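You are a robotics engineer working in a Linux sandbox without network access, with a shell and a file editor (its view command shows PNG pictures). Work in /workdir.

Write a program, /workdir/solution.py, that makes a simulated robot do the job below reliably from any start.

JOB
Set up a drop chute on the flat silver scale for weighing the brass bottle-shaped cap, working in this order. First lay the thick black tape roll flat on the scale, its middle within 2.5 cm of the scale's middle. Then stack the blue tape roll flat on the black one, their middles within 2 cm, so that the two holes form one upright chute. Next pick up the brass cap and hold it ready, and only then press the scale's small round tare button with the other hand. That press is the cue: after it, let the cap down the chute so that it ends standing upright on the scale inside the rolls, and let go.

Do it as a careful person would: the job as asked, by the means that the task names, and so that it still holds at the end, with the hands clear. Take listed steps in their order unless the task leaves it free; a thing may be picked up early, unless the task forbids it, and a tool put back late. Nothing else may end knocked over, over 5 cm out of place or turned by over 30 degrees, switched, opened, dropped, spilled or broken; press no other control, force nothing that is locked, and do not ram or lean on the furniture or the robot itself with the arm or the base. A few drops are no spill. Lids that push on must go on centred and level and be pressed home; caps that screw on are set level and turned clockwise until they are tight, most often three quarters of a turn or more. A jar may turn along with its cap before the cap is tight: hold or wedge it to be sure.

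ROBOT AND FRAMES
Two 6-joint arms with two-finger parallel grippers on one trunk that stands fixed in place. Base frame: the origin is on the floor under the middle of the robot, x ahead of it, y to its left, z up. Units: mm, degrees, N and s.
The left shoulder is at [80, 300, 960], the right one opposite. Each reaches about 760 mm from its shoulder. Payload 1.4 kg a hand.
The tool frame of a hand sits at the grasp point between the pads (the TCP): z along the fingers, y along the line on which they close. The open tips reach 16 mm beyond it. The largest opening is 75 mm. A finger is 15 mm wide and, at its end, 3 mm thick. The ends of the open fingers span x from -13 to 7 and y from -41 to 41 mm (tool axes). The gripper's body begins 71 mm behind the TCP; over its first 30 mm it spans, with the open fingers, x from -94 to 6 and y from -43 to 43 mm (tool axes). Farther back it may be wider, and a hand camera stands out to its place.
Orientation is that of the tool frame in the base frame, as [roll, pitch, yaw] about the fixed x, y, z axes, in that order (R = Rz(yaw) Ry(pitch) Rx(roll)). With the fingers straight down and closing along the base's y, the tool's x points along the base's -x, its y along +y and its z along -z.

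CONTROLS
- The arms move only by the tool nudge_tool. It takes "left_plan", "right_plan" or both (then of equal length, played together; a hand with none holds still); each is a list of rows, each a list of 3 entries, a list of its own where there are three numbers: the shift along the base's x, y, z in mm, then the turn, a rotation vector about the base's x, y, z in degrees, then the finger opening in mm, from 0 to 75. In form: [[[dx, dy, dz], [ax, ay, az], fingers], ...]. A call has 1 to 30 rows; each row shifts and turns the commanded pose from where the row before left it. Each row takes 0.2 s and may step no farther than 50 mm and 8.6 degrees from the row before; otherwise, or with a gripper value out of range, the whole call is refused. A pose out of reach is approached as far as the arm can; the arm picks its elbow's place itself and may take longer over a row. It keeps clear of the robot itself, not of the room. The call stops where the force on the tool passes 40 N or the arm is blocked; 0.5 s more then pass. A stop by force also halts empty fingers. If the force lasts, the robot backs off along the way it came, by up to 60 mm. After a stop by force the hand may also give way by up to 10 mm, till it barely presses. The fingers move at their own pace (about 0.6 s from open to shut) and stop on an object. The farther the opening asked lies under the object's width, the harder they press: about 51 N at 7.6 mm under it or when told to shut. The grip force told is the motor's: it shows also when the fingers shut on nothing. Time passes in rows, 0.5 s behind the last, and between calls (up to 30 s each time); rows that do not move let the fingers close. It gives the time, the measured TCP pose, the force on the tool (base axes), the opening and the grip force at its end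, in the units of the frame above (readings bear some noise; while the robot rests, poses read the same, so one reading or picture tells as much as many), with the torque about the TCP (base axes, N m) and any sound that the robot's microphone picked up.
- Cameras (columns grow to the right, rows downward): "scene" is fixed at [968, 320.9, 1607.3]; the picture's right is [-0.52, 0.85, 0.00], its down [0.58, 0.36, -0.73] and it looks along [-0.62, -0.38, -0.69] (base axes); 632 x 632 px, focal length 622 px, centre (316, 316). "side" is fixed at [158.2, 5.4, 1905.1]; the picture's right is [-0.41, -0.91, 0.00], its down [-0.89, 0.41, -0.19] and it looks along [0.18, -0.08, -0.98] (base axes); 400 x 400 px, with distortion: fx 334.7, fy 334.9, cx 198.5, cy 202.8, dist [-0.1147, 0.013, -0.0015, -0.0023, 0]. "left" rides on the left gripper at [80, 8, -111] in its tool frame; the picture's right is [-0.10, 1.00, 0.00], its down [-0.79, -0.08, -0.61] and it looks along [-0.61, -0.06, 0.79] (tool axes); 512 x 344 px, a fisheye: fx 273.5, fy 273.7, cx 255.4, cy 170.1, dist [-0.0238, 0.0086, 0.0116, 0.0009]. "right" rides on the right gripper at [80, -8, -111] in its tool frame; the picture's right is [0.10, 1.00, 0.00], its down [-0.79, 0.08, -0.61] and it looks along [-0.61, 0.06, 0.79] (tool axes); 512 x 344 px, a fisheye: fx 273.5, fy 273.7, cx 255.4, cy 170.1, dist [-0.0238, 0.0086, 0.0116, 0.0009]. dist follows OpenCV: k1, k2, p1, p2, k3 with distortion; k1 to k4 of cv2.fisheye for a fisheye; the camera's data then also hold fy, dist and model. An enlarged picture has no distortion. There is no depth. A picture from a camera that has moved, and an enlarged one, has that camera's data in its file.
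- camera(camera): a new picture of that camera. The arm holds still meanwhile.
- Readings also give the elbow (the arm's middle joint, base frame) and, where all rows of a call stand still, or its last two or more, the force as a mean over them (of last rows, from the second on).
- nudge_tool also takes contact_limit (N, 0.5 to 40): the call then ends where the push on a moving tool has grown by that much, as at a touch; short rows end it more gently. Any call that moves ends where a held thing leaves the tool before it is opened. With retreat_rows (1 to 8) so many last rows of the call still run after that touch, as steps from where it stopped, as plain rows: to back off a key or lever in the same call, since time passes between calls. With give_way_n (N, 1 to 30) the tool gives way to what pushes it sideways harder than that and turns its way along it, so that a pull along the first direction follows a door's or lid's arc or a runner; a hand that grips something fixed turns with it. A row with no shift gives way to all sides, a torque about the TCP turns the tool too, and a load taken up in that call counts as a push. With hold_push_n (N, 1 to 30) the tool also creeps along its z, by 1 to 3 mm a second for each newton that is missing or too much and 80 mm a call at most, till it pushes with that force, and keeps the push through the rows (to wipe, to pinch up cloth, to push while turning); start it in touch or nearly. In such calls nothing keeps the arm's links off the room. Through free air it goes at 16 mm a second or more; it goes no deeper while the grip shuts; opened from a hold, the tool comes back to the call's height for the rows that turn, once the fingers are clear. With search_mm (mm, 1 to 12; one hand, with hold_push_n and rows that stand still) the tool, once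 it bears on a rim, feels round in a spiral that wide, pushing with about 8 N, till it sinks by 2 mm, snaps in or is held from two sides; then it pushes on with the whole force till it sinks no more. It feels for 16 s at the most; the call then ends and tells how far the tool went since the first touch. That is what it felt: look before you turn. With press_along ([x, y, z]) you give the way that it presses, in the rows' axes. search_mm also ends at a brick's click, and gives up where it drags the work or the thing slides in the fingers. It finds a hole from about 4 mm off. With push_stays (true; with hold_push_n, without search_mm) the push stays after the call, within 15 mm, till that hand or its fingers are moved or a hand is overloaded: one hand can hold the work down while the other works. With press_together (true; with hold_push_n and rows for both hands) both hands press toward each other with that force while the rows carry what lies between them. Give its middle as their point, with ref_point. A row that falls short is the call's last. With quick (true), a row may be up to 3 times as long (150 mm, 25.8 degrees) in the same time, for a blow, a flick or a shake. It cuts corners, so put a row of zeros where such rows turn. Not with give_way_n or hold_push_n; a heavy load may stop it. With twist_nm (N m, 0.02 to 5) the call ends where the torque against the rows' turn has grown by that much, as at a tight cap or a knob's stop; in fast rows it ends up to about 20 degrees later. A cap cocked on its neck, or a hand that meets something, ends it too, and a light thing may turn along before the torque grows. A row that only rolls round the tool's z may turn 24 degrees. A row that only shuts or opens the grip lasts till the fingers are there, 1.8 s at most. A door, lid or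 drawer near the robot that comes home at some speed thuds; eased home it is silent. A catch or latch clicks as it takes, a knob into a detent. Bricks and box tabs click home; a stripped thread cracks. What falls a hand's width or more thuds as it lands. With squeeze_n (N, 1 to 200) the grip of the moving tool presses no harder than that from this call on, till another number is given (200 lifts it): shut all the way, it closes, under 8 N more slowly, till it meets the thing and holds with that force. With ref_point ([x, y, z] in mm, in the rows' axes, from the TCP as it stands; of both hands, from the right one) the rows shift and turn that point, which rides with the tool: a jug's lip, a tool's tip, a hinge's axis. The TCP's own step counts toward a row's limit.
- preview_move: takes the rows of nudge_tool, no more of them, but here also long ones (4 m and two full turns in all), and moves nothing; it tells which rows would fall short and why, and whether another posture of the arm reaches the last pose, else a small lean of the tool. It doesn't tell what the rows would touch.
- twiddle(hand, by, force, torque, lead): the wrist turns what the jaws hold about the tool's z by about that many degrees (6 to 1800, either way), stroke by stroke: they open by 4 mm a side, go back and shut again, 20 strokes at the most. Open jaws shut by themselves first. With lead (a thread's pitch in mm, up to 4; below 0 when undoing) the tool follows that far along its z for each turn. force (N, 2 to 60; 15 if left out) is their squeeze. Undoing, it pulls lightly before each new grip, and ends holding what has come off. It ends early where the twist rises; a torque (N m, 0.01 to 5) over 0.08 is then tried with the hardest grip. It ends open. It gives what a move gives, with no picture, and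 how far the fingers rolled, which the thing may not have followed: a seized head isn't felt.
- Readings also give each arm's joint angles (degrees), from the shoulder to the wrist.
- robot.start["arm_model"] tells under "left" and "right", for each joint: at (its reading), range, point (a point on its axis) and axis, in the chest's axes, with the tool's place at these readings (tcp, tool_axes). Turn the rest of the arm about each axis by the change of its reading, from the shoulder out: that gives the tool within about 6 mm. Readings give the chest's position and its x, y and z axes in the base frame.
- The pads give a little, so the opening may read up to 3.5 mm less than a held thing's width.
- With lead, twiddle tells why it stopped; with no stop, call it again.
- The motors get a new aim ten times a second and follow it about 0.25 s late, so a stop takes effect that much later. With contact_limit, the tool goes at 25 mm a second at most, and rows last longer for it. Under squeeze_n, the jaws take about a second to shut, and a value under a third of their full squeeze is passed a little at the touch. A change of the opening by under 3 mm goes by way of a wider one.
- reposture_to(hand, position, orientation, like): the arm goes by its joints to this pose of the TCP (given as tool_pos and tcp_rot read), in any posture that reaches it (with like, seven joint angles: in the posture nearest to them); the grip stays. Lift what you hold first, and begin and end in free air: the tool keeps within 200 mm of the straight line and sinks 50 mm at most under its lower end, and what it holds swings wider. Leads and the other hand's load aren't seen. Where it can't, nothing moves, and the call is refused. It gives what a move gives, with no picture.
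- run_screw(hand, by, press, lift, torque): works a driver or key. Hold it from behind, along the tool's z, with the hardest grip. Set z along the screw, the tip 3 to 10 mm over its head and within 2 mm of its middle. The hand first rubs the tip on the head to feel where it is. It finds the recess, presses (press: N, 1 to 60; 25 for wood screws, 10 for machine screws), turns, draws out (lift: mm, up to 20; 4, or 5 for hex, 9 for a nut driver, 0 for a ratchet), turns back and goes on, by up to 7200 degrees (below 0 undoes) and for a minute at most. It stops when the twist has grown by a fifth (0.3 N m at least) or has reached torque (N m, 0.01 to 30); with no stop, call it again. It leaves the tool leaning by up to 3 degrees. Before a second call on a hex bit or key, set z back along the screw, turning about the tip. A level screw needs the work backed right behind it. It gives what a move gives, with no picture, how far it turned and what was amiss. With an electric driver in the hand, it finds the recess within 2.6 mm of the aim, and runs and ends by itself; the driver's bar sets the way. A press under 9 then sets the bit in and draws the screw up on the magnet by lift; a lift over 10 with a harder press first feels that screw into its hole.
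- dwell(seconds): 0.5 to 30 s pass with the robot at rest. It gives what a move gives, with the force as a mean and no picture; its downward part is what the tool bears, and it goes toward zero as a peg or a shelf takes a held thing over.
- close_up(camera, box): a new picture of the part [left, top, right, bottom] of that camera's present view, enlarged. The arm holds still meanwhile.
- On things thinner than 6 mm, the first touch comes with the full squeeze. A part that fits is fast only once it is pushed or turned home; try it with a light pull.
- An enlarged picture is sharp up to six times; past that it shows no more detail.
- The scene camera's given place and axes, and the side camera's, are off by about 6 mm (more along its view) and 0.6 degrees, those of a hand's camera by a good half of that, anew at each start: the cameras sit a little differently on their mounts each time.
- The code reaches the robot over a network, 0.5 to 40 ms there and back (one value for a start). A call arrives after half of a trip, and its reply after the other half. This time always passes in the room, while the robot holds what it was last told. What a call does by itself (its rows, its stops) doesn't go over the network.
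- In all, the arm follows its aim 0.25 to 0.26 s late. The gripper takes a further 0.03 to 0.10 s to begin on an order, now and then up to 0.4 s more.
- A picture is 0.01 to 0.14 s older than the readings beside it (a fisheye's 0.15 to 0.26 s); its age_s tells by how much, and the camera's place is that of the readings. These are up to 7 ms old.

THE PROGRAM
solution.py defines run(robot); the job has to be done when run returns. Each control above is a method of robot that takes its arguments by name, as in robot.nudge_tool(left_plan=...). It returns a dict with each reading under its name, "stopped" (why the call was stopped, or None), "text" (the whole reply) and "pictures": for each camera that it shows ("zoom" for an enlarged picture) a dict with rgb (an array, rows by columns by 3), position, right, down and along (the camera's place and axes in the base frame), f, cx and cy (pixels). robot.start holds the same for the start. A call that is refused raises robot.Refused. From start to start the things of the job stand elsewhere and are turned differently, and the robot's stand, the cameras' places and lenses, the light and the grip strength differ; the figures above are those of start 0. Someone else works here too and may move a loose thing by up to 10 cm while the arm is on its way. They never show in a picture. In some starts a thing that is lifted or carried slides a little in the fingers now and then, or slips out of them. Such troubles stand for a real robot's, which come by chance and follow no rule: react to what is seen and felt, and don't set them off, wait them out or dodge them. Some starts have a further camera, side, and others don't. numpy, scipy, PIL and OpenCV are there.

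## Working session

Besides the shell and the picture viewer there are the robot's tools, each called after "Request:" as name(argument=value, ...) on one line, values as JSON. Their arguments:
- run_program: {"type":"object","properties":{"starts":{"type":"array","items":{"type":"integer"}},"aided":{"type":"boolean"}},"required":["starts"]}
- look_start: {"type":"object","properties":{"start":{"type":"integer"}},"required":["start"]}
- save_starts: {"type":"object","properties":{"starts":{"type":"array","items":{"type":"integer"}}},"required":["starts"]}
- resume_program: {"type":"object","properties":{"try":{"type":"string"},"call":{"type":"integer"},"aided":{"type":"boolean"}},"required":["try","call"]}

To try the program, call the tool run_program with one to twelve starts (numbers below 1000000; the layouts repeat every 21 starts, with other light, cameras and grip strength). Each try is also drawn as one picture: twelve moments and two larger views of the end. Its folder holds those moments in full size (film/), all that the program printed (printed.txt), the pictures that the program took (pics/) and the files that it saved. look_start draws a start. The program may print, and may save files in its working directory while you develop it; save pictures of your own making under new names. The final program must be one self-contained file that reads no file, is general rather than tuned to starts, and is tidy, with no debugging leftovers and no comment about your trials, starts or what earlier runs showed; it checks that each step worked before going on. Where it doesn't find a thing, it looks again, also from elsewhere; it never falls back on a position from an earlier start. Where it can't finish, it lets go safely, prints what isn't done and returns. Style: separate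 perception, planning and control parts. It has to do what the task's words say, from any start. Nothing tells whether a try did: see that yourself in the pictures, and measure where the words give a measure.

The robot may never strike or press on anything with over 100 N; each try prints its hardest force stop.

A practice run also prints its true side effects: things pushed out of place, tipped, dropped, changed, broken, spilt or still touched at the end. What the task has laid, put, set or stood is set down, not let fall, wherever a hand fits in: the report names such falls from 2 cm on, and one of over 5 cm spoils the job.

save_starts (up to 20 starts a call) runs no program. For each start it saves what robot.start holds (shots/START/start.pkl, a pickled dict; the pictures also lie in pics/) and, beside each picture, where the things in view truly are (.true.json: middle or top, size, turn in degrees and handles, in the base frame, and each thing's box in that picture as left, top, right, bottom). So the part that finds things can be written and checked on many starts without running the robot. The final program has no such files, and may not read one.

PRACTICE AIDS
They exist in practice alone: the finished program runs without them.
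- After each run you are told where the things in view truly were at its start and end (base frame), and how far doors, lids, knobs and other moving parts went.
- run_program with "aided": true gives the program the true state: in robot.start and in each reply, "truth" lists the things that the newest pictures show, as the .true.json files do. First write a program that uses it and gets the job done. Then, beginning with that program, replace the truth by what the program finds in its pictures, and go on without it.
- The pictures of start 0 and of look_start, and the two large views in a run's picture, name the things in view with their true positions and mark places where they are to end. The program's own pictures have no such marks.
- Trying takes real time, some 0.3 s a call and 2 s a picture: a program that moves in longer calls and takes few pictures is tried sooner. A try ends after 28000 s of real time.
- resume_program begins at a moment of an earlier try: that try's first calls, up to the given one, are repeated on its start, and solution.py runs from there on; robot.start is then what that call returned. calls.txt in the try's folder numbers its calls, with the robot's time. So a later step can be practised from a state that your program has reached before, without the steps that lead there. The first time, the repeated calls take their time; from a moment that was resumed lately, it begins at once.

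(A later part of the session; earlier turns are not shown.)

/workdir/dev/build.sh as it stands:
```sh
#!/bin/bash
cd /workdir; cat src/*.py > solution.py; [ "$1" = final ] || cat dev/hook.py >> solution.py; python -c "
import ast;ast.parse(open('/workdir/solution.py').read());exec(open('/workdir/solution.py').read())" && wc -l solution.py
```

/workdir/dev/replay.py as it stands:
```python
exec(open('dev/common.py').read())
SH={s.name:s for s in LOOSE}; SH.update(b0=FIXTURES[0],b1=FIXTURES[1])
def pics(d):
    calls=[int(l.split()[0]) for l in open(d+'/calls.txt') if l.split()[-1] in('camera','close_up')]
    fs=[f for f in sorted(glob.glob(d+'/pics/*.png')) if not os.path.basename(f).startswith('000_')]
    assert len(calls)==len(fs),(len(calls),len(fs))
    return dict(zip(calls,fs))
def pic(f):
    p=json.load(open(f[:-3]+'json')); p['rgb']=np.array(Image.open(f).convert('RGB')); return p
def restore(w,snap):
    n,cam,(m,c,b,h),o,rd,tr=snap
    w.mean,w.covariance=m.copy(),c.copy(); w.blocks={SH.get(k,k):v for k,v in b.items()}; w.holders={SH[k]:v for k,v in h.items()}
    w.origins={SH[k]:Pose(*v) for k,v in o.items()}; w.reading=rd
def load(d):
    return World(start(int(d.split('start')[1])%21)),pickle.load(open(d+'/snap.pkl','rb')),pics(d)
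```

View /workdir/runs/032_start69/film.png

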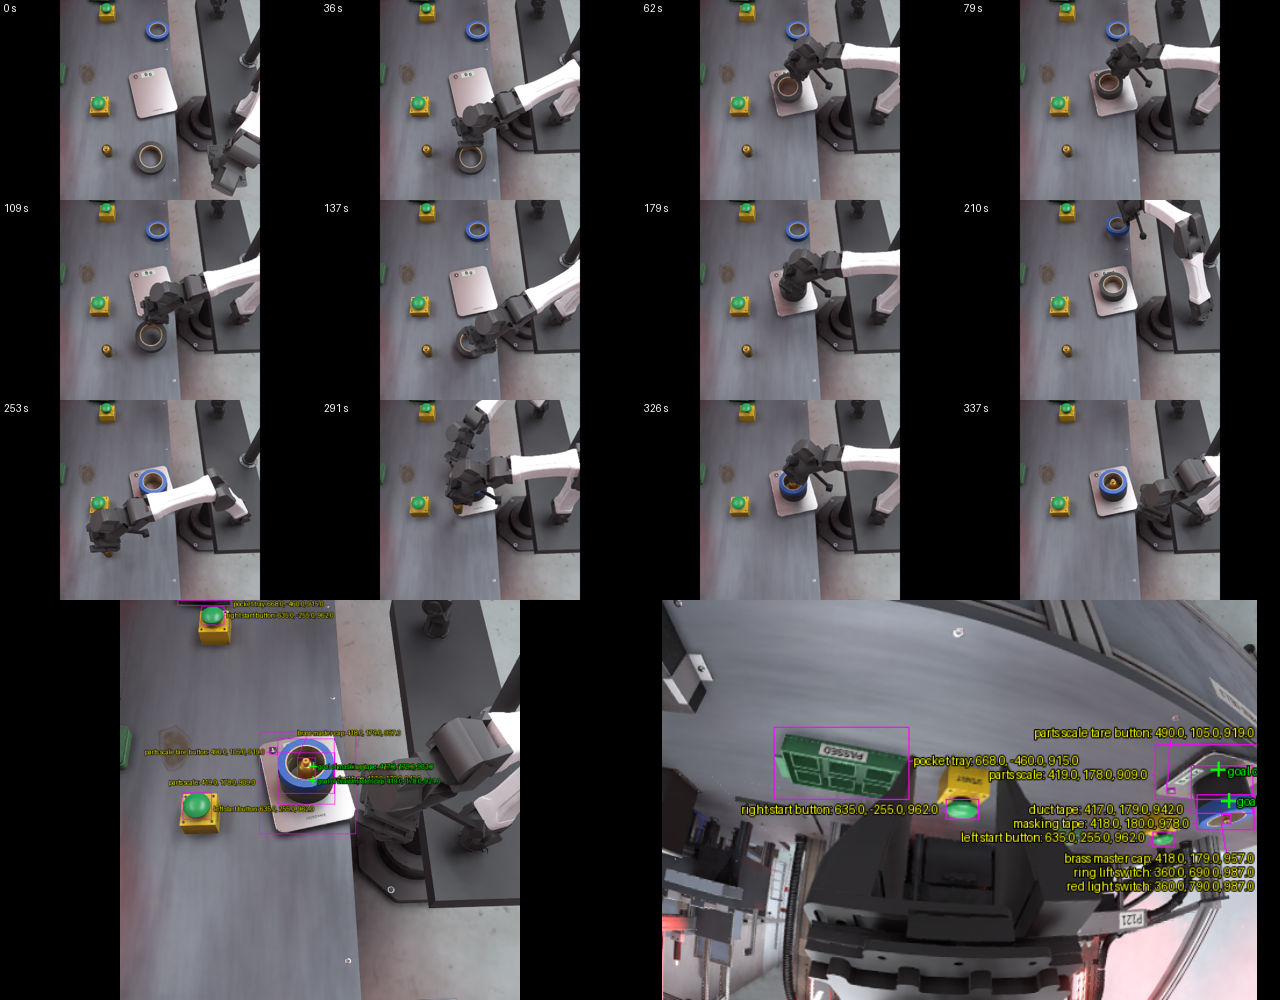

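```bash
cd /workdir && cat dev/hook.py | head -80; cat dev/mont.py; cat dev/resume.sh dev/resume.py; python - <<'EOF'
from PIL import Image
fs=['035_left','042_left','047_left','049_left','068_left','081_left']
W=Image.new('RGB',(512*3,344*2))
for i,f in enumerate(fs):
    W.paste(Image.open(f'/workdir/runs/032_start69/pics/{f}.png').convert('RGB'),((i%3)*512,(i//3)*344))
W.save('/workdir/dev/v.png')
EOF
```

```text
# ---- development instrumentation
import pickle as _pickle, time as _time, traceback as _tb
from PIL import Image as _Image
_LOG = []; _N = [0]; _TRUTH = {}; _SNAP = []
_NAMES = {'black roll': 'duct tape', 'blue roll': 'masking tape', 'scale': 'parts scale', 'brass cap': 'brass master cap'}
def _key(k): return 'b%d' % FIXTURES.index(k) if k in FIXTURES else getattr(k, 'name', k)
def _f(v, n=1): return '[' + ' '.join(f'{x:.{n}f}' for x in np.ravel(v)) + ']'
def _log(*a): _LOG.append(f'{_N[0]:3d} ' + ' '.join(str(x) for x in a))
class _Robot:
    def __init__(s, r): s.r = r; s.start = r.start; s.Refused = r.Refused; s.last = r.start; s.truth(r.start)
    def truth(s, reply):
        for t in reply.get('truth') or []: _TRUTH[t['name']] = t
    def __getattr__(s, name):
        def call(**k):
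            reply = getattr(s.r, name)(**k); _N[0] += 1; s.truth(reply)
            if name == 'nudge_tool':
                side = 'left' if 'left_plan' in k else 'right'; rows = k[side + '_plan']
                d = np.sum([r[0] for r in rows], 0); moved = np.array(reply[side + '_tool_pos']) - s.last[side + '_tool_pos']
                extra = {a: b for a, b in reply.items() if not a.startswith(('left_', 'right_', 'chest', 'left joints', 'right joints')) and a not in ('t', 'text', 'truth', 'pictures') and not a.startswith('stopped in') and b}
                _log(f't{reply["t"]:.0f}', side[0], len(rows), 'cmd', _f(d), 'lag', _f(moved - d), 'F', _f(reply[side + '_wrist_force'], 0), 'w', rows[0][2], reply[side + '_width'], {a: b for a, b in k.items() if 'plan' not in a} or '', extra or '')
                s.last = reply
            return reply
        return call
def _draw(view, things, z, flip):
    rgb = view.rgb.copy(); rgb[view.hidden > 0, 1] += .06
    im = cv2.resize((np.clip(rgb, 0, 1) ** .8 * 255).astype(np.uint8), None, fx=z, fy=z, interpolation=cv2.INTER_CUBIC)
    for t in things:
        for p in Edges(view, t, [x for x in things if x is not t]).pixels:
            cv2.circle(im, tuple(int(v) for v in np.round(((p + .5) * z - .5) * 8)), 7, (255, 0, 255), -1, cv2.LINE_AA, 3)
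    return np.ascontiguousarray(im[::-1, ::-1]) if flip else im
_observe = World.observe
def _obs(self, camera, picture, *a, **k):
    before = {side: self.tool(side) for side in SIDES}; was = {n: self.thing(n).middle for n in self.origins}
    _SNAP.append((_N[0], camera, (self.mean.copy(), self.covariance.copy(), {_key(k): v for k, v in self.blocks.items()}, {_key(k): v for k, v in self.holders.items()}), {_key(n): (p.p, p.R) for n, p in self.origins.items()}, {a: b for a, b in self.reading.items() if a not in ('pictures', 'text')}, dict(_TRUTH)))
    r = _observe(self, camera, picture, *a, **k); o = ''
    for n in self.origins:
        if n in r or self.holders[n]:
            o += f' {_key(n)[:3]}:' + (f'{r[n]:.2f}' if n in r else '-')
            t = self.thing(n)
            if n in was and np.linalg.norm(t.middle - was[n]) > 3: o += '>' + _f(t.middle - was[n], 0)
            T = _TRUTH.get(_NAMES.get(n.name))
            if T and (self.holders[n] or np.linalg.norm(t.middle - T['centre']) > 5): o += f'e{_f(t.middle - T["centre"], 0)}lean{t.pose.lean:.0f}/{T["tilt"]}'
    _log('LOOK', camera, '' if picture.get('model') or picture['f'] < 900 and camera == 'scene' else 'zoom', o, 'corr ' + _f(before[camera].offset_to(self.tool(camera))) if camera in SIDES else '')
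    _Image.fromarray(_draw(self.view(camera, picture), self.things(), 2, camera in SIDES)).save(f'o{_N[0]:03d}_{camera}.jpg', quality=80)
    return r
World.observe = _obs
def _wrap(cls, name, show=lambda r: ''):
    inner = getattr(cls, name)
    def outer(self, *a, **k):
        t0 = _time.time(); args = [getattr(x, 'side', getattr(x, 'name', x)) for x in a if isinstance(x, (str, Arm)) or hasattr(x, 'name')]
        if cls is Job: _log('==', name, *args)
        try: r = inner(self, *a, **k)
        except Exception as e:
            _log('!!', name, *args, repr(e)); raise
        if cls is not Job: _log('--', name, getattr(self, 'side', ''), *args, show(r), f'{_time.time() - t0:.1f}s')
        return r
    setattr(cls, name, outer)
def _tool(r): return f'cost {r[0]:.2f} at {_f(r[1].p, 0)} az {bearing(r[1].R[:, 2]):.0f} tilt {180 - r[1].lean:.0f} roll {np.degrees(np.arcsin(r[1].R[2, 1])):.0f}'
for _n in 'first_look take_hold set_down press_tare clear_hands survey stand_cap_up put_aside shift hold_ready find_again leave_load'.split(): _wrap(Job, _n)
_wrap(Planner, 'pick', _tool); _wrap(Planner, 'touch', _tool); _wrap(Planner, 'pick_lying_cap', _tool); _wrap(Planner, 'place', _f); _wrap(Eyes, 'find', str); _wrap(Eyes, 'find_cap_in', str); _wrap(World, 'sight_swung', str)
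_run = run
def run(robot):
    t0 = _time.time()
    try: _run(_Robot(robot))
    except Exception: _LOG.append(_tb.format_exc()); print(_tb.format_exc()[-700:])
    finally:
        open('log.txt', 'w').write('\n'.join(_LOG) + '\n'); _pickle.dump(_SNAP, open('snap.pkl', 'wb'))
        print('calls', _N[0], 'real', round(_time.time() - t0), '')
import sys
from PIL import Image, ImageDraw
out=sys.argv[1]; cols=int(sys.argv[2]); w=int(sys.argv[3]); fs=sys.argv[4:]
ims=[Image.open(f).convert('RGB') for f in fs]
ims=[i.resize((w,int(i.height*w/i.width)),Image.LANCZOS) for i in ims]
rows=[ims[i:i+cols] for i in range(0,len(ims),cols)]
H=sum(max(i.height for i in r) for r in rows)
m=Image.new('RGB',(w*cols,H)); y=0;k=0
for r in rows:
    for j,i in enumerate(r):
        ImageDraw.Draw(i).text((4,4),'/'.join(fs[k].split('/')[-3:]),fill=(255,255,0)); k+=1
        m.paste(i,(j*w,y))
    y+=max(i.height for i in r)
m.save(out)
#!/bin/bash
cd /workdir && dev/build.sh && echo "_RESUME = $1" >> solution.py && cat dev/resume.py >> solution.py && echo "$2" >> solution.py && python -m py_compile solution.py && echo resume ok


# ---- development: go on from a snapshot of an earlier try
def _resumed(robot):
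    d, n, laid = _RESUME
    first = _pickle.load(open('/workdir/shots/%s/start.pkl' % d.split('start')[1], 'rb'))
    now, robot.start = robot.start, first
    job = Job(robot); w = job.world
    SH = {s.name: s for s in LOOSE}; SH.update(b0=FIXTURES[0], b1=FIXTURES[1])
    snaps = _pickle.load(open('/workdir/runs/' + d + '/snap.pkl', 'rb'))
    def restore(snap):
        _, cam, (m, c, b, h), o, rd, tr = snap
        w.mean, w.covariance = m.copy(), c.copy(); w.blocks = {SH.get(k, k): v for k, v in b.items()}; w.holders = {SH[k]: v for k, v in h.items()}
        w.origins = {SH[k]: Pose(*v) for k, v in o.items()}; w.reading = rd
    restore(snaps[4]); job.homes = [np.r_[t.pose.p[:2], BENCH_Z] for t in w.things(but=FIXTURES)]
    restore([s for s in snaps if s[0] <= n][-1]); w.note(now)
    job.laid = {SH[x] for x in laid}
    for side, arm in job.arms.items(): arm.opening = float(round(w.opening(side)))
    job.work(); job.finish()
_run = _resumed
```

View /workdir/dev/v.png

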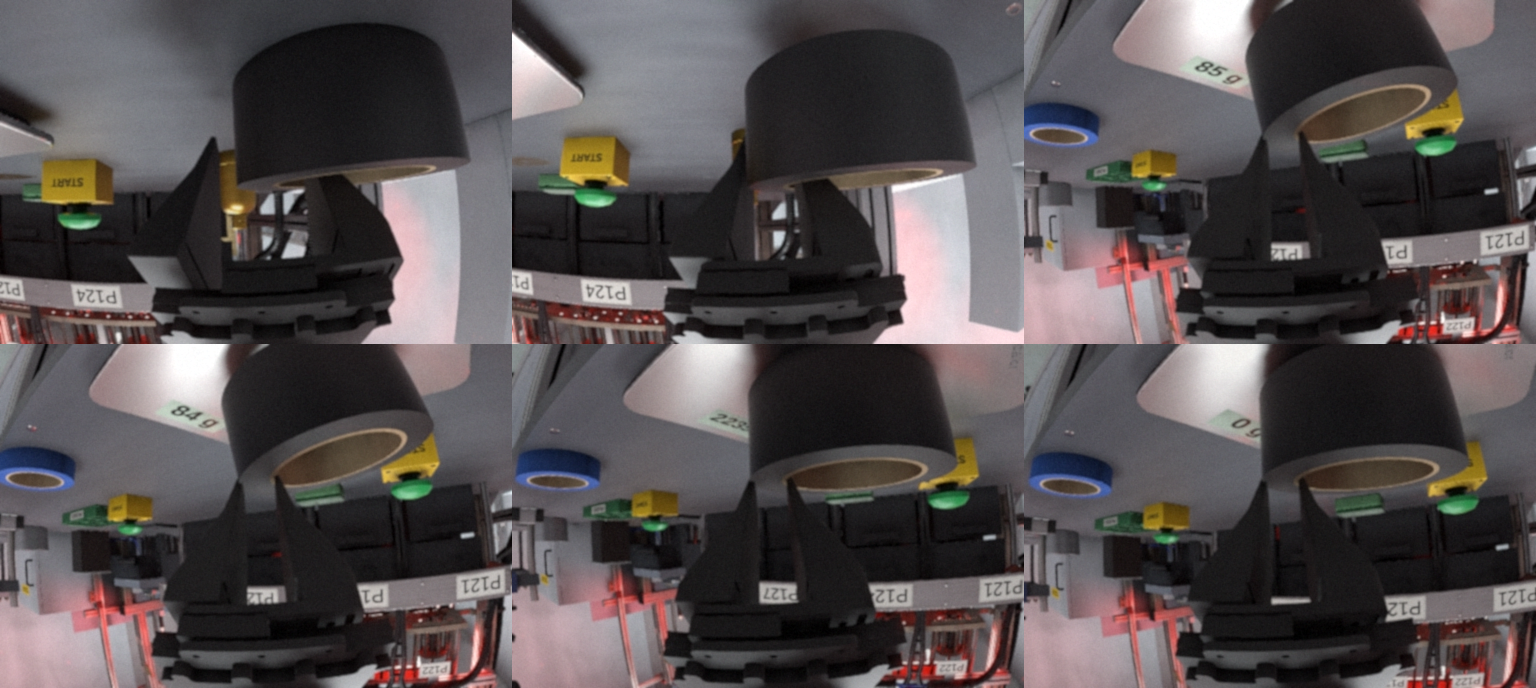

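```bash
cd /workdir && cp solution.py keep/final_032.py && dev/build.sh
```

```text
1987 solution.py
```

Request:
run_program(starts=[69,66,73,64], aided=true)

```text
start 69: the program ran to its end; ended at 242 s after 166 calls; force stops 0; side effects: none; picture: runs/033_start69/film.png
truly, at the start (base frame, mm): duct tape middle [433.0, 470.0, 924.0], turned 135.0 degrees; parts scale middle [421.0, 186.0, 909.0], turned 12.0 degrees; masking tape middle [389.0, -147.0, 912.0], turned 158.0 degrees; brass master cap middle [594.0, 440.0, 939.0], turned -38.0 degrees; parts scale tare button middle [493.0, 113.0, 919.0], slid to -0.0 (shut 0.0, open 2.0); count button middle [240.0, 690.0, 984.0], slid to -0.0 (shut 0.0, open 4.0); park button middle [240.0, 760.0, 984.0], slid to -0.0 (shut 0.0, open 4.0); ring lift switch middle [360.0, 690.0, 987.0], turned to 0.0 degrees (shut 0.0, open 60.0); load button middle [240.0, 830.0, 984.0], slid to -0.0 (shut 0.0, open 4.0); red light switch middle [360.0, 790.0, 987.0], turned to 60.0 degrees (shut 0.0, open 60.0); gauge plunger middle [395.0, -740.0, 1152.0], slid to -0.0 (shut 0.0, open 32.0); lane dial middle [240.0, 926.0, 986.0], turned to 0.0 degrees (shut 0.0, open 150.0); air pressure knob middle [360.0, 900.0, 986.0], turned to 180.0 degrees (shut 0.0, open 270.0); pocket tray middle [668.0, -460.0, 915.0], turned -93.0 degrees
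truly, at the end (base frame, mm): duct tape middle [423.0, 186.0, 942.0], turned 82.0 degrees; parts scale middle [421.0, 186.0, 909.0], turned 12.0 degrees; masking tape middle [424.0, 186.0, 978.0], turned -167.0 degrees; brass master cap middle [422.0, 187.0, 957.0], turned -70.0 degrees; parts scale tare button middle [493.0, 113.0, 919.0], slid to -0.0 (shut 0.0, open 2.0); ring lift switch middle [360.0, 690.0, 987.0], turned to 0.0 degrees (shut 0.0, open 60.0); right start button middle [635.0, -255.0, 962.0], slid to -0.0 (shut 0.0, open 4.0); left start button middle [635.0, 255.0, 962.0], slid to -0.0 (shut 0.0, open 4.0); gauge plunger middle [395.0, -740.0, 1152.0], slid to -0.0 (shut 0.0, open 32.0); pocket tray middle [668.0, -460.0, 915.0], turned -93.0 degrees; red light switch middle [360.0, 790.0, 987.0], turned to 60.0 degrees (shut 0.0, open 60.0)
truly, parts that move: parts scale tare button slides from 0 (shut) to 2 (open) mm: -0 at the start, -0 to 2 on the way, -0 at the end; count button slides from 0 (shut) to 4 (open) mm: -0 at the start, -0 to -0 on the way, -0 at the end; park button slides from 0 (shut) to 4 (open) mm: -0 at the start, -0 to -0 on the way, -0 at the end; ring lift switch turns from 0 (shut) to 60 (open) degrees: 0 at the start, 0 to 0 on the way, 0 at the end; load button slides from 0 (shut) to 4 (open) mm: -0 at the start, -0 to -0 on the way, -0 at the end; red light switch turns from 0 (shut) to 60 (open) degrees: 60 at the start, 60 to 60 on the way, 60 at the end; gauge plunger slides from 0 (shut) to 32 (open) mm: -0 at the start, -0 to -0 on the way, -0 at the end; lane dial turns from 0 (shut) to 150 (open) degrees: 0 at the start, 0 to 0 on the way, 0 at the end
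Done: the cap stands upright in the chute on the tared scale.
calls 166 real 256

start 66: the program ran to its end; ended at 253 s after 163 calls; force stops 0; side effects: none; picture: runs/033_start66/film.png
truly, at the start (base frame, mm): duct tape middle [522.0, 449.0, 924.0], turned 103.0 degrees; parts scale middle [487.0, 117.0, 909.0], turned 175.0 degrees; masking tape middle [473.0, -150.0, 912.0], turned 175.0 degrees; brass master cap middle [533.0, 298.0, 939.0], turned -80.0 degrees; parts scale tare button middle [440.0, 208.0, 919.0], slid to -0.0 (shut 0.0, open 2.0); count button middle [290.0, 690.0, 984.0], slid to -0.0 (shut 0.0, open 4.0); park button middle [290.0, 760.0, 984.0], slid to -0.0 (shut 0.0, open 4.0); ring lift switch middle [410.0, 690.0, 987.0], turned to 0.0 degrees (shut 0.0, open 60.0); load button middle [290.0, 830.0, 984.0], slid to -0.0 (shut 0.0, open 4.0); red light switch middle [410.0, 790.0, 987.0], turned to 60.0 degrees (shut 0.0, open 60.0); right start button middle [685.0, -255.0, 962.0], slid to -0.0 (shut 0.0, open 4.0); lane dial middle [290.0, 926.0, 986.0], turned to 0.0 degrees (shut 0.0, open 150.0); pocket tray middle [718.0, -460.0, 915.0], turned -93.0 degrees; air pressure knob middle [410.0, 900.0, 986.0], turned to 180.0 degrees (shut 0.0, open 270.0)
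truly, at the end (base frame, mm): duct tape middle [487.0, 116.0, 942.0], turned 69.0 degrees; parts scale middle [487.0, 117.0, 909.0], turned 175.0 degrees; masking tape middle [488.0, 116.0, 978.0], turned -149.0 degrees; brass master cap middle [489.0, 114.0, 957.0], turned -99.0 degrees; parts scale tare button middle [440.0, 208.0, 919.0], slid to -0.0 (shut 0.0, open 2.0); count button middle [290.0, 690.0, 984.0], slid to -0.0 (shut 0.0, open 4.0); ring lift switch middle [410.0, 690.0, 987.0], turned to 0.0 degrees (shut 0.0, open 60.0); park button middle [290.0, 760.0, 984.0], slid to -0.0 (shut 0.0, open 4.0); gauge plunger middle [445.0, -740.0, 1152.0], slid to -0.0 (shut 0.0, open 32.0); left start button middle [685.0, 255.0, 962.0], slid to -0.0 (shut 0.0, open 4.0); right start button middle [685.0, -255.0, 962.0], slid to -0.0 (shut 0.0, open 4.0)
truly, parts that move: parts scale tare button slides from 0 (shut) to 2 (open) mm: -0 at the start, -0 to 2 on the way, -0 at the end; count button slides from 0 (shut) to 4 (open) mm: -0 at the start, -0 to -0 on the way, -0 at the end; park button slides from 0 (shut) to 4 (open) mm: -0 at the start, -0 to -0 on the way, -0 at the end; ring lift switch turns from 0 (shut) to 60 (open) degrees: 0 at the start, 0 to 0 on the way, 0 at the end; load button slides from 0 (shut) to 4 (open) mm: -0 at the start, -0 to -0 on the way, -0 at the end; red light switch turns from 0 (shut) to 60 (open) degrees: 60 at the start, 60 to 60 on the way, 60 at the end; right start button slides from 0 (shut) to 4 (open) mm: -0 at the start, -0 to -0 on the way, -0 at the end; lane dial turns from 0 (shut) to 150 (open) degrees: 0 at the start, 0 to 0 on the way, 0 at the end
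Done: the cap stands upright in the chute on the tared scale.
calls 163 real 262

start 73: the program ran to its end; ended at 278 s after 189 calls; force stops 0; side effects: none; picture: runs/033_start73/film.png
truly, at the start (base frame, mm): duct tape middle [497.0, 145.0, 924.0], turned -85.0 degrees; parts scale middle [564.0, -95.0, 909.0], turned -76.0 degrees; masking tape middle [512.0, -278.0, 912.0], turned -85.0 degrees; brass master cap middle [619.0, 151.0, 939.0], turned 33.0 degrees; parts scale tare button middle [494.0, -169.0, 919.0], slid to -0.0 (shut 0.0, open 2.0); right start button middle [685.0, -255.0, 962.0], slid to -0.0 (shut 0.0, open 4.0); left start button middle [685.0, 255.0, 962.0], slid to -0.0 (shut 0.0, open 4.0); count button middle [290.0, 690.0, 984.0], slid to -0.0 (shut 0.0, open 4.0); ring lift switch middle [410.0, 690.0, 987.0], turned to 0.0 degrees (shut 0.0, open 60.0); pocket tray middle [718.0, -460.0, 915.0], turned -93.0 degrees
truly, at the end (base frame, mm): duct tape middle [565.0, -96.0, 942.0], turned -106.0 degrees; parts scale middle [564.0, -95.0, 909.0], turned -76.0 degrees; masking tape middle [565.0, -94.0, 978.0], turned -76.0 degrees; brass master cap middle [565.0, -95.0, 957.0], turned 6.0 degrees; parts scale tare button middle [494.0, -169.0, 919.0], slid to -0.0 (shut 0.0, open 2.0); count button middle [290.0, 690.0, 984.0], slid to -0.0 (shut 0.0, open 4.0); ring lift switch middle [410.0, 690.0, 987.0], turned to 0.0 degrees (shut 0.0, open 60.0); park button middle [290.0, 760.0, 984.0], slid to -0.0 (shut 0.0, open 4.0); gauge plunger middle [445.0, -740.0, 1152.0], slid to -0.0 (shut 0.0, open 32.0); right start button middle [685.0, -255.0, 962.0], slid to -0.0 (shut 0.0, open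 4.0); left start button middle [685.0, 255.0, 962.0], slid to -0.0 (shut 0.0, open 4.0)
truly, parts that move: parts scale tare button slides from 0 (shut) to 2 (open) mm: -0 at the start, -0 to 2 on the way, -0 at the end; right start button slides from 0 (shut) to 4 (open) mm: -0 at the start, -0 to -0 on the way, -0 at the end; left start button slides from 0 (shut) to 4 (open) mm: -0 at the start, -0 to -0 on the way, -0 at the end; count button slides from 0 (shut) to 4 (open) mm: -0 at the start, -0 to -0 on the way, -0 at the end; ring lift switch turns from 0 (shut) to 60 (open) degrees: 0 at the start, 0 to 0 on the way, 0 at the end; park button slides from 0 (shut) to 4 (open) mm: -0 at the start, -0 to -0 on the way, -0 at the end; gauge plunger slides from 0 (shut) to 32 (open) mm: -0 at the start, -0 to -0 on the way, -0 at the end
Done: the cap stands upright in the chute on the tared scale.
calls 189 real 276

start 64: the program ran to its end; ended at 243 s after 162 calls; force stops 0; side effects: none; picture: runs/033_start64/film.png
truly, at the start (base frame, mm): duct tape middle [551.0, 209.0, 924.0], turned -71.0 degrees; parts scale middle [520.0, 29.0, 909.0], turned -90.0 degrees; masking tape middle [525.0, -161.0, 912.0], turned 85.0 degrees; brass master cap middle [672.0, 138.0, 939.0], turned -89.0 degrees; parts scale tare button middle [434.0, -26.0, 919.0], slid to -0.0 (shut 0.0, open 2.0); pocket tray middle [718.0, -260.0, 915.0], turned -93.0 degrees; left start button middle [685.0, 455.0, 962.0], slid to -0.0 (shut 0.0, open 4.0)
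truly, at the end (base frame, mm): duct tape middle [522.0, 27.0, 942.0], turned -87.0 degrees; parts scale middle [520.0, 29.0, 909.0], turned -90.0 degrees; masking tape middle [522.0, 30.0, 978.0], turned 93.0 degrees; brass master cap middle [523.0, 27.0, 957.0], turned -105.0 degrees; parts scale tare button middle [434.0, -26.0, 919.0], slid to -0.0 (shut 0.0, open 2.0); gauge plunger middle [445.0, -540.0, 1152.0], slid to -0.0 (shut 0.0, open 32.0); left start button middle [685.0, 455.0, 962.0], slid to -0.0 (shut 0.0, open 4.0)
truly, parts that move: parts scale tare button slides from 0 (shut) to 2 (open) mm: -0 at the start, -0 to 2 on the way, -0 at the end; left start button slides from 0 (shut) to 4 (open) mm: -0 at the start, -0 to -0 on the way, -0 at the end; gauge plunger slides from 0 (shut) to 32 (open) mm: -0 at the start, -0 to -0 on the way, -0 at the end; right start button slides from 0 (shut) to 4 (open) mm: -0 at the start, -0 to -0 on the way, -0 at the end
Done: the cap stands upright in the chute on the tared scale.
calls 162 real 242
```

```bash
cd /workdir && sed -n 20,75p runs/033_start69/log.txt | cut -c1-190; ls runs | sed 's/_start.*//' | uniq -c | tail -18
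```

```text
 15 t36 l 14 cmd [163.8 66.2 -86.1] lag [0.2 0.6 4.1] F [0 1 2] w 46.0 45.9  
 16 LOOK scene   b0:0.94 b1:0.91 blu:0.99 bla:0.92 bra:0.72e[7 -2 0]lean0/0 sca:0.97 
 18 LOOK left   b0:0.91 bla:0.98 bra:0.79e[7 -2 -0]lean0/0 corr [0.6 -1.4 -0.9 -0.1 0.1 -0.3]
 19 t40 l 7 cmd [-0.4 1.0 -19.5] lag [-0.6 -0.7 1.6] F [-1 1 1] w 46.0 45.9  
 20 t42 l 6 cmd [0.6 0.7 -10.6] lag [1.0 -0.2 -1.2] F [-0 0 1] w 46.0 45.9  
 21 t43 l 4 cmd [-1.0 0.2 -3.4] lag [-0.1 -0.5 -0.3] F [-1 0 2] w 46.0 45.9  
 22 LOOK scene   b0:0.94 b1:0.91 blu:0.99 bla:0.91 bra:0.76e[7 -2 -0]lean0/0 sca:0.97 
 24 LOOK left   b0:0.91 bla:0.91 bra:0.80e[6 -2 0]lean0/0 corr [0.1 -0.3 -0.0 -0.1 0.1 -0.1]
 25 t46 l 7 cmd [0.2 0.9 -17.8] lag [0.1 0.1 1.0] F [0 -0 2] w 46.0 45.9  
 26 t48 l 6 cmd [-0.1 -0.1 -9.5] lag [0.6 0.2 -0.6] F [0 1 3] w 46.0 45.9  
 27 t49 l 4 cmd [-0.5 -0.2 -2.8] lag [-0.8 0.3 -0.4] F [-0 -0 2] w 46.0 45.9  
 29 LOOK left   b0:0.86 bla:0.90 bra:0.72e[6 -1 0]lean0/0 corr [0.3 -0.5 -0.1 0.0 0.1 -0.1]
 30 t52 l 3 cmd [0.0 0.0 0.0] lag [0.3 0.8 0.0] F [1 0 2] w 0.0 21.4 {'squeeze_n': 200} 
 31 t54 l 8 cmd [-0.2 -0.1 35.0] lag [-8.0 -3.4 -17.8] F [-2 -0 1] w 0.0 17.2  
 32 t56 l 7 cmd [-0.1 -0.0 17.6] lag [-1.4 -0.4 -6.2] F [0 -1 -5] w 0.0 17.2  
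 33 LOOK scene   b0:0.96 b1:0.91 blu:0.99 bla:0.83>[7 4 -1]e[1 1 16]lean9/2 bra:0.75e[6 -1 0]lean0/0 sca:0.97 
 35 LOOK left   b0:0.88 bla:0.00e[2 0 16]lean9/2 corr [-0.3 -0.3 -0.1 -0.0 0.1 -0.1]
 37 -- sight_swung  left False 0.2s
 37 == set_down left scale
 37 -- place left [0.0 -24.3 0.0] 0.1s
 38 t64 l 20 cmd [-43.6 -280.7 23.7] lag [0.5 5.4 2.9] F [3 -1 -0] w 0.0 17.2  
 39 LOOK scene   b0:0.94 b1:0.91 blu:0.99 bla:0.87>[3 7 -5]e[1 5 12]lean4/7 bra:0.75e[5 -2 0]lean0/0 sca:0.96 
 41 LOOK left   b1:0.95 blu:0.66 bla:0.86>[2 -6 -11]e[4 -1 1]lean7/7 sca:0.73 corr [-1.2 -1.7 0.2 0.3 0.1 0.0]
 41 -- place left [0.0 -24.4 0.0] 0.1s
 42 t68 l 9 cmd [-2.4 -6.9 15.3] lag [-0.5 1.7 2.3] F [-3 2 -4] w 0.0 17.2  
 43 LOOK scene   b0:0.96 b1:0.91 blu:0.98 bla:0.94e[4 -1 -1]lean2/1 bra:0.79e[6 -2 0]lean0/0 sca:0.96 
 45 LOOK left   b1:0.92 blu:0.72 bla:0.79e[4 -1 -0]lean2/1 sca:0.73 corr [-0.2 -0.1 0.3 0.1 -0.1 0.1]
 46 t71 l 6 cmd [0.6 -1.8 -7.4] lag [-0.7 -0.1 2.4] F [-4 3 -4] w 0.0 17.2  
 47 t73 l 7 cmd [0.9 0.1 -13.8] lag [1.4 -1.2 5.2] F [0 -0 0] w 0.0 17.2  
 48 t75 l 6 cmd [-1.4 1.2 -9.5] lag [-0.5 0.0 -0.9] F [1 -1 -1] w 0.0 17.2  
 50 LOOK left   b0:0.76 b1:0.94 blu:0.70 bla:0.74e[4 -0 -0]lean0/1 sca:0.79 corr [-0.0 -0.6 -0.2 -0.0 0.0 -0.2]
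 51 t78 l 6 cmd [0.5 0.5 -7.7] lag [-0.1 -0.6 0.6] F [0 0 0] w 0.0 17.2  
 52 t80 l 7 cmd [0.1 0.6 -8.4] lag [0.6 -1.0 1.6] F [-0 1 0] w 0.0 17.2  
 53 t82 l 3 cmd [-3.5 0.9 -4.6] lag [3.8 -0.7 4.3] F [1 0 2] w 0.0 17.2  
 54 t83 l 3 cmd [0.0 0.0 0.0] lag [2.9 -1.3 2.2] F [1 -0 1] w 46.0 46.2  
 55 t85 l 9 cmd [-0.4 0.2 50.0] lag [1.1 0.6 -4.9] F [-0 0 -2] w 46.0 46.2  
 56 LOOK scene   b0:0.95 b1:0.92 blu:0.95 bla:0.95 bra:0.72e[6 -2 0]lean0/0 sca:0.97 
 58 LOOK left   b0:0.93 b1:0.95 blu:0.72 bla:0.94 sca:0.79 corr [0.1 -0.4 -0.1 0.0 -0.1 0.1]
 59 t90 l 14 cmd [-113.4 219.4 65.4] lag [1.7 0.7 0.2] F [1 -1 -3] w 46.0 46.2  
 59 == survey
 60 LOOK scene   b0:0.94 b1:0.92 blu:0.99 bla:0.99 bra:0.77e[6 -2 0]lean0/0 sca:0.96 
 60 -- pick left blue roll cost 0.12 at [352 -168 923] az -60 tilt 40 roll -0 0.4s
 60 -- pick right blue roll cost 0.17 at [406 -191 922] az 18 tilt 50 roll -0 0.4s
 60 == take_hold left blue roll
 61 t97 l 25 cmd [57.5 -534.3 -101.5] lag [0.3 -0.2 7.6] F [1 0 -0] w 46.0 46.2  
 62 LOOK scene   b0:0.95 b1:0.91 blu:0.98 bla:0.99 bra:0.77e[6 -2 0]lean0/0 sca:0.96 
 64 LOOK left   b1:0.94 blu:0.99 corr [1.8 1.2 -2.9 0.3 0.1 -0.0]
 65 t100 l 7 cmd [-2.4 -1.5 -20.4] lag [-1.3 0.4 1.6] F [0 -0 2] w 46.0 46.2  
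 66 t102 l 6 cmd [1.3 -0.4 -11.0] lag [-0.3 -0.6 2.7] F [-1 1 1] w 46.0 46.2  
 67 t104 l 5 cmd [0.4 0.5 -6.9] lag [-0.5 0.3 -1.6] F [0 -0 1] w 46.0 46.2  
 68 LOOK scene   b0:0.96 b1:0.92 blu:0.98 bla:0.99 bra:0.77e[5 -2 -0]lean0/0 sca:0.95 
 70 LOOK left   b1:0.95 blu:0.88 corr [-0.5 -0.5 -0.4 0.2 -0.0 -0.1]
 71 t107 l 7 cmd [1.3 0.0 -17.5] lag [0.1 -0.3 1.0] F [0 0 2] w 46.0 46.2  
 72 t109 l 6 cmd [-0.1 0.3 -9.3] lag [-0.1 -0.4 -0.3] F [0 0 2] w 46.0 46.2  
 73 t110 l 4 cmd [0.1 0.3 -3.1] lag [0.6 -0.7 1.0] F [-0 -0 2] w 46.0 46.2  
 75 LOOK left   b1:0.97 blu:0.82 corr [-0.8 -0.7 -0.1 0.2 -0.1 -0.1]
      1 015
      8 016
      6 017
     12 018
     12 019
      8 021
     10 022
      1 023
      1 024
      1 025
      8 026
      1 027
      5 028
      4 029
      6 030
     12 031
     12 032
      4 033
```

```bash
cd /workdir && cat dev/refind.py | head -50; cat dev/edit.py; cat dev/scen.sh; cat dev/scen.py; ls shots | tr '\n' ' '
```

```text
exec(open('dev/replay.py').read())
src=open('dev/det.py').read(); exec(src[src.index('class Fake'):src.index('def job')])
d,n,name=sys.argv[1],int(sys.argv[2]),sys.argv[3]
w,snaps,P=load(d); s=[x for x in snaps if x[0]<=n][-1]; restore(w,s)
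ps={}
for c in sorted(P):
    cam=os.path.basename(P[c])[4:-4]
    if s[0]<c<=n and cam!='zoom': ps[cam]=pic(P[c])
print(list(ps),[x.name for x in w.origins])
R=Fake({**w.reading,'pictures':ps}); E=Eyes(R,w); sh=SH[name]; w.forget(sh)
near=np.array(json.loads(sys.argv[4])) if len(sys.argv)>4 else None
t0=time.time(); ok=E.find(sh,ps,True,near); print(ok,time.time()-t0)
if ok: t=w.thing(sh); print(t.middle,t.pose.lean,t.pose.R[:,2])
ims=[cv2.resize(draw(w.view(c,p),w.things(),2,c in SIDES),None,fx=1,fy=1) for c,p in ps.items()]
for c,im in zip(ps,ims): Image.fromarray(im).save(f'/tmp/rf_{c}.png')
if ok and isinstance(sh,Roll):
    for side in SIDES:
        c,tool=Planner(w,side).pick(sh,w.pose(sh),w.thing(BLACK_ROLL).top,30); print(side,c,tool.p,tool.R[:,2])
def sub(path, pairs):
    s=open(path).read()
    for a,b in pairs:
        assert s.count(a)==1,(path,a,s.count(a))
        s=s.replace(a,b)
    open(path,'w').write(s)
#!/bin/bash
# usage: scen.sh "<python list of choices>" [extra python]
cd /workdir && dev/build.sh && echo "_CHOICES = $1" >> solution.py && cat dev/scen.py >> solution.py && echo "$2" >> solution.py && python -m py_compile solution.py && echo scenario ok


# ---- development scenario: drop a carried thing
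import os as _os, sys as _sys
_dice = np.random.default_rng(int.from_bytes(_os.urandom(4), 'little'))
_DROPS = [_CHOICES[_dice.integers(len(_CHOICES))]]
_send = Arm.send
def _dropping(self, steps, **limits):
    callers = []; f = _sys._getframe(1)
    while f: callers.append(f.f_code.co_name); f = f.f_back
    if _DROPS and getattr(self.world.load(self.side), 'name', 0) == _DROPS[0][0] and all(c in callers for c in _DROPS[0][1]) and len(steps) > 6:
        name, _, lo, hi = _DROPS.pop(0)
        k = max(1, int((len(steps) - 3) * _dice.uniform(lo, hi)))
        rows = [[s[:3], s[3:], 0] for s in np.array(steps).tolist()][:min(k, 25)]
        tail = np.array(steps)[min(k, 25)].tolist()
        self.robot.nudge_tool(**{f"{self.side}_plan": rows + [[tail[:3], tail[3:], GRIPS[self.world.load(self.side)].opening]] + [[[0] * 3, [0] * 3, GRIPS[self.world.load(self.side)].opening]] * 2})
        print('DROP', name, _, k, len(steps)); _log('!! DROP', name, _, k, len(steps))
        return _send(self, [STILL] * 4)
    return _send(self, steps, **limits)
Arm.send = _dropping
0 1 10 1000 1001 1002 1003 1004 1005 1006 1007 1008 1009 1010 1011 1012 1013 1014 1015 1016 1017 1018 1019 11 12 13 14 15 16 17 18 19 2 20 21 22 23 24 25 26 27 28 29 3 30 31 32 33 34 35 36 37 38 39 4 5 6 7 8 9 
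```

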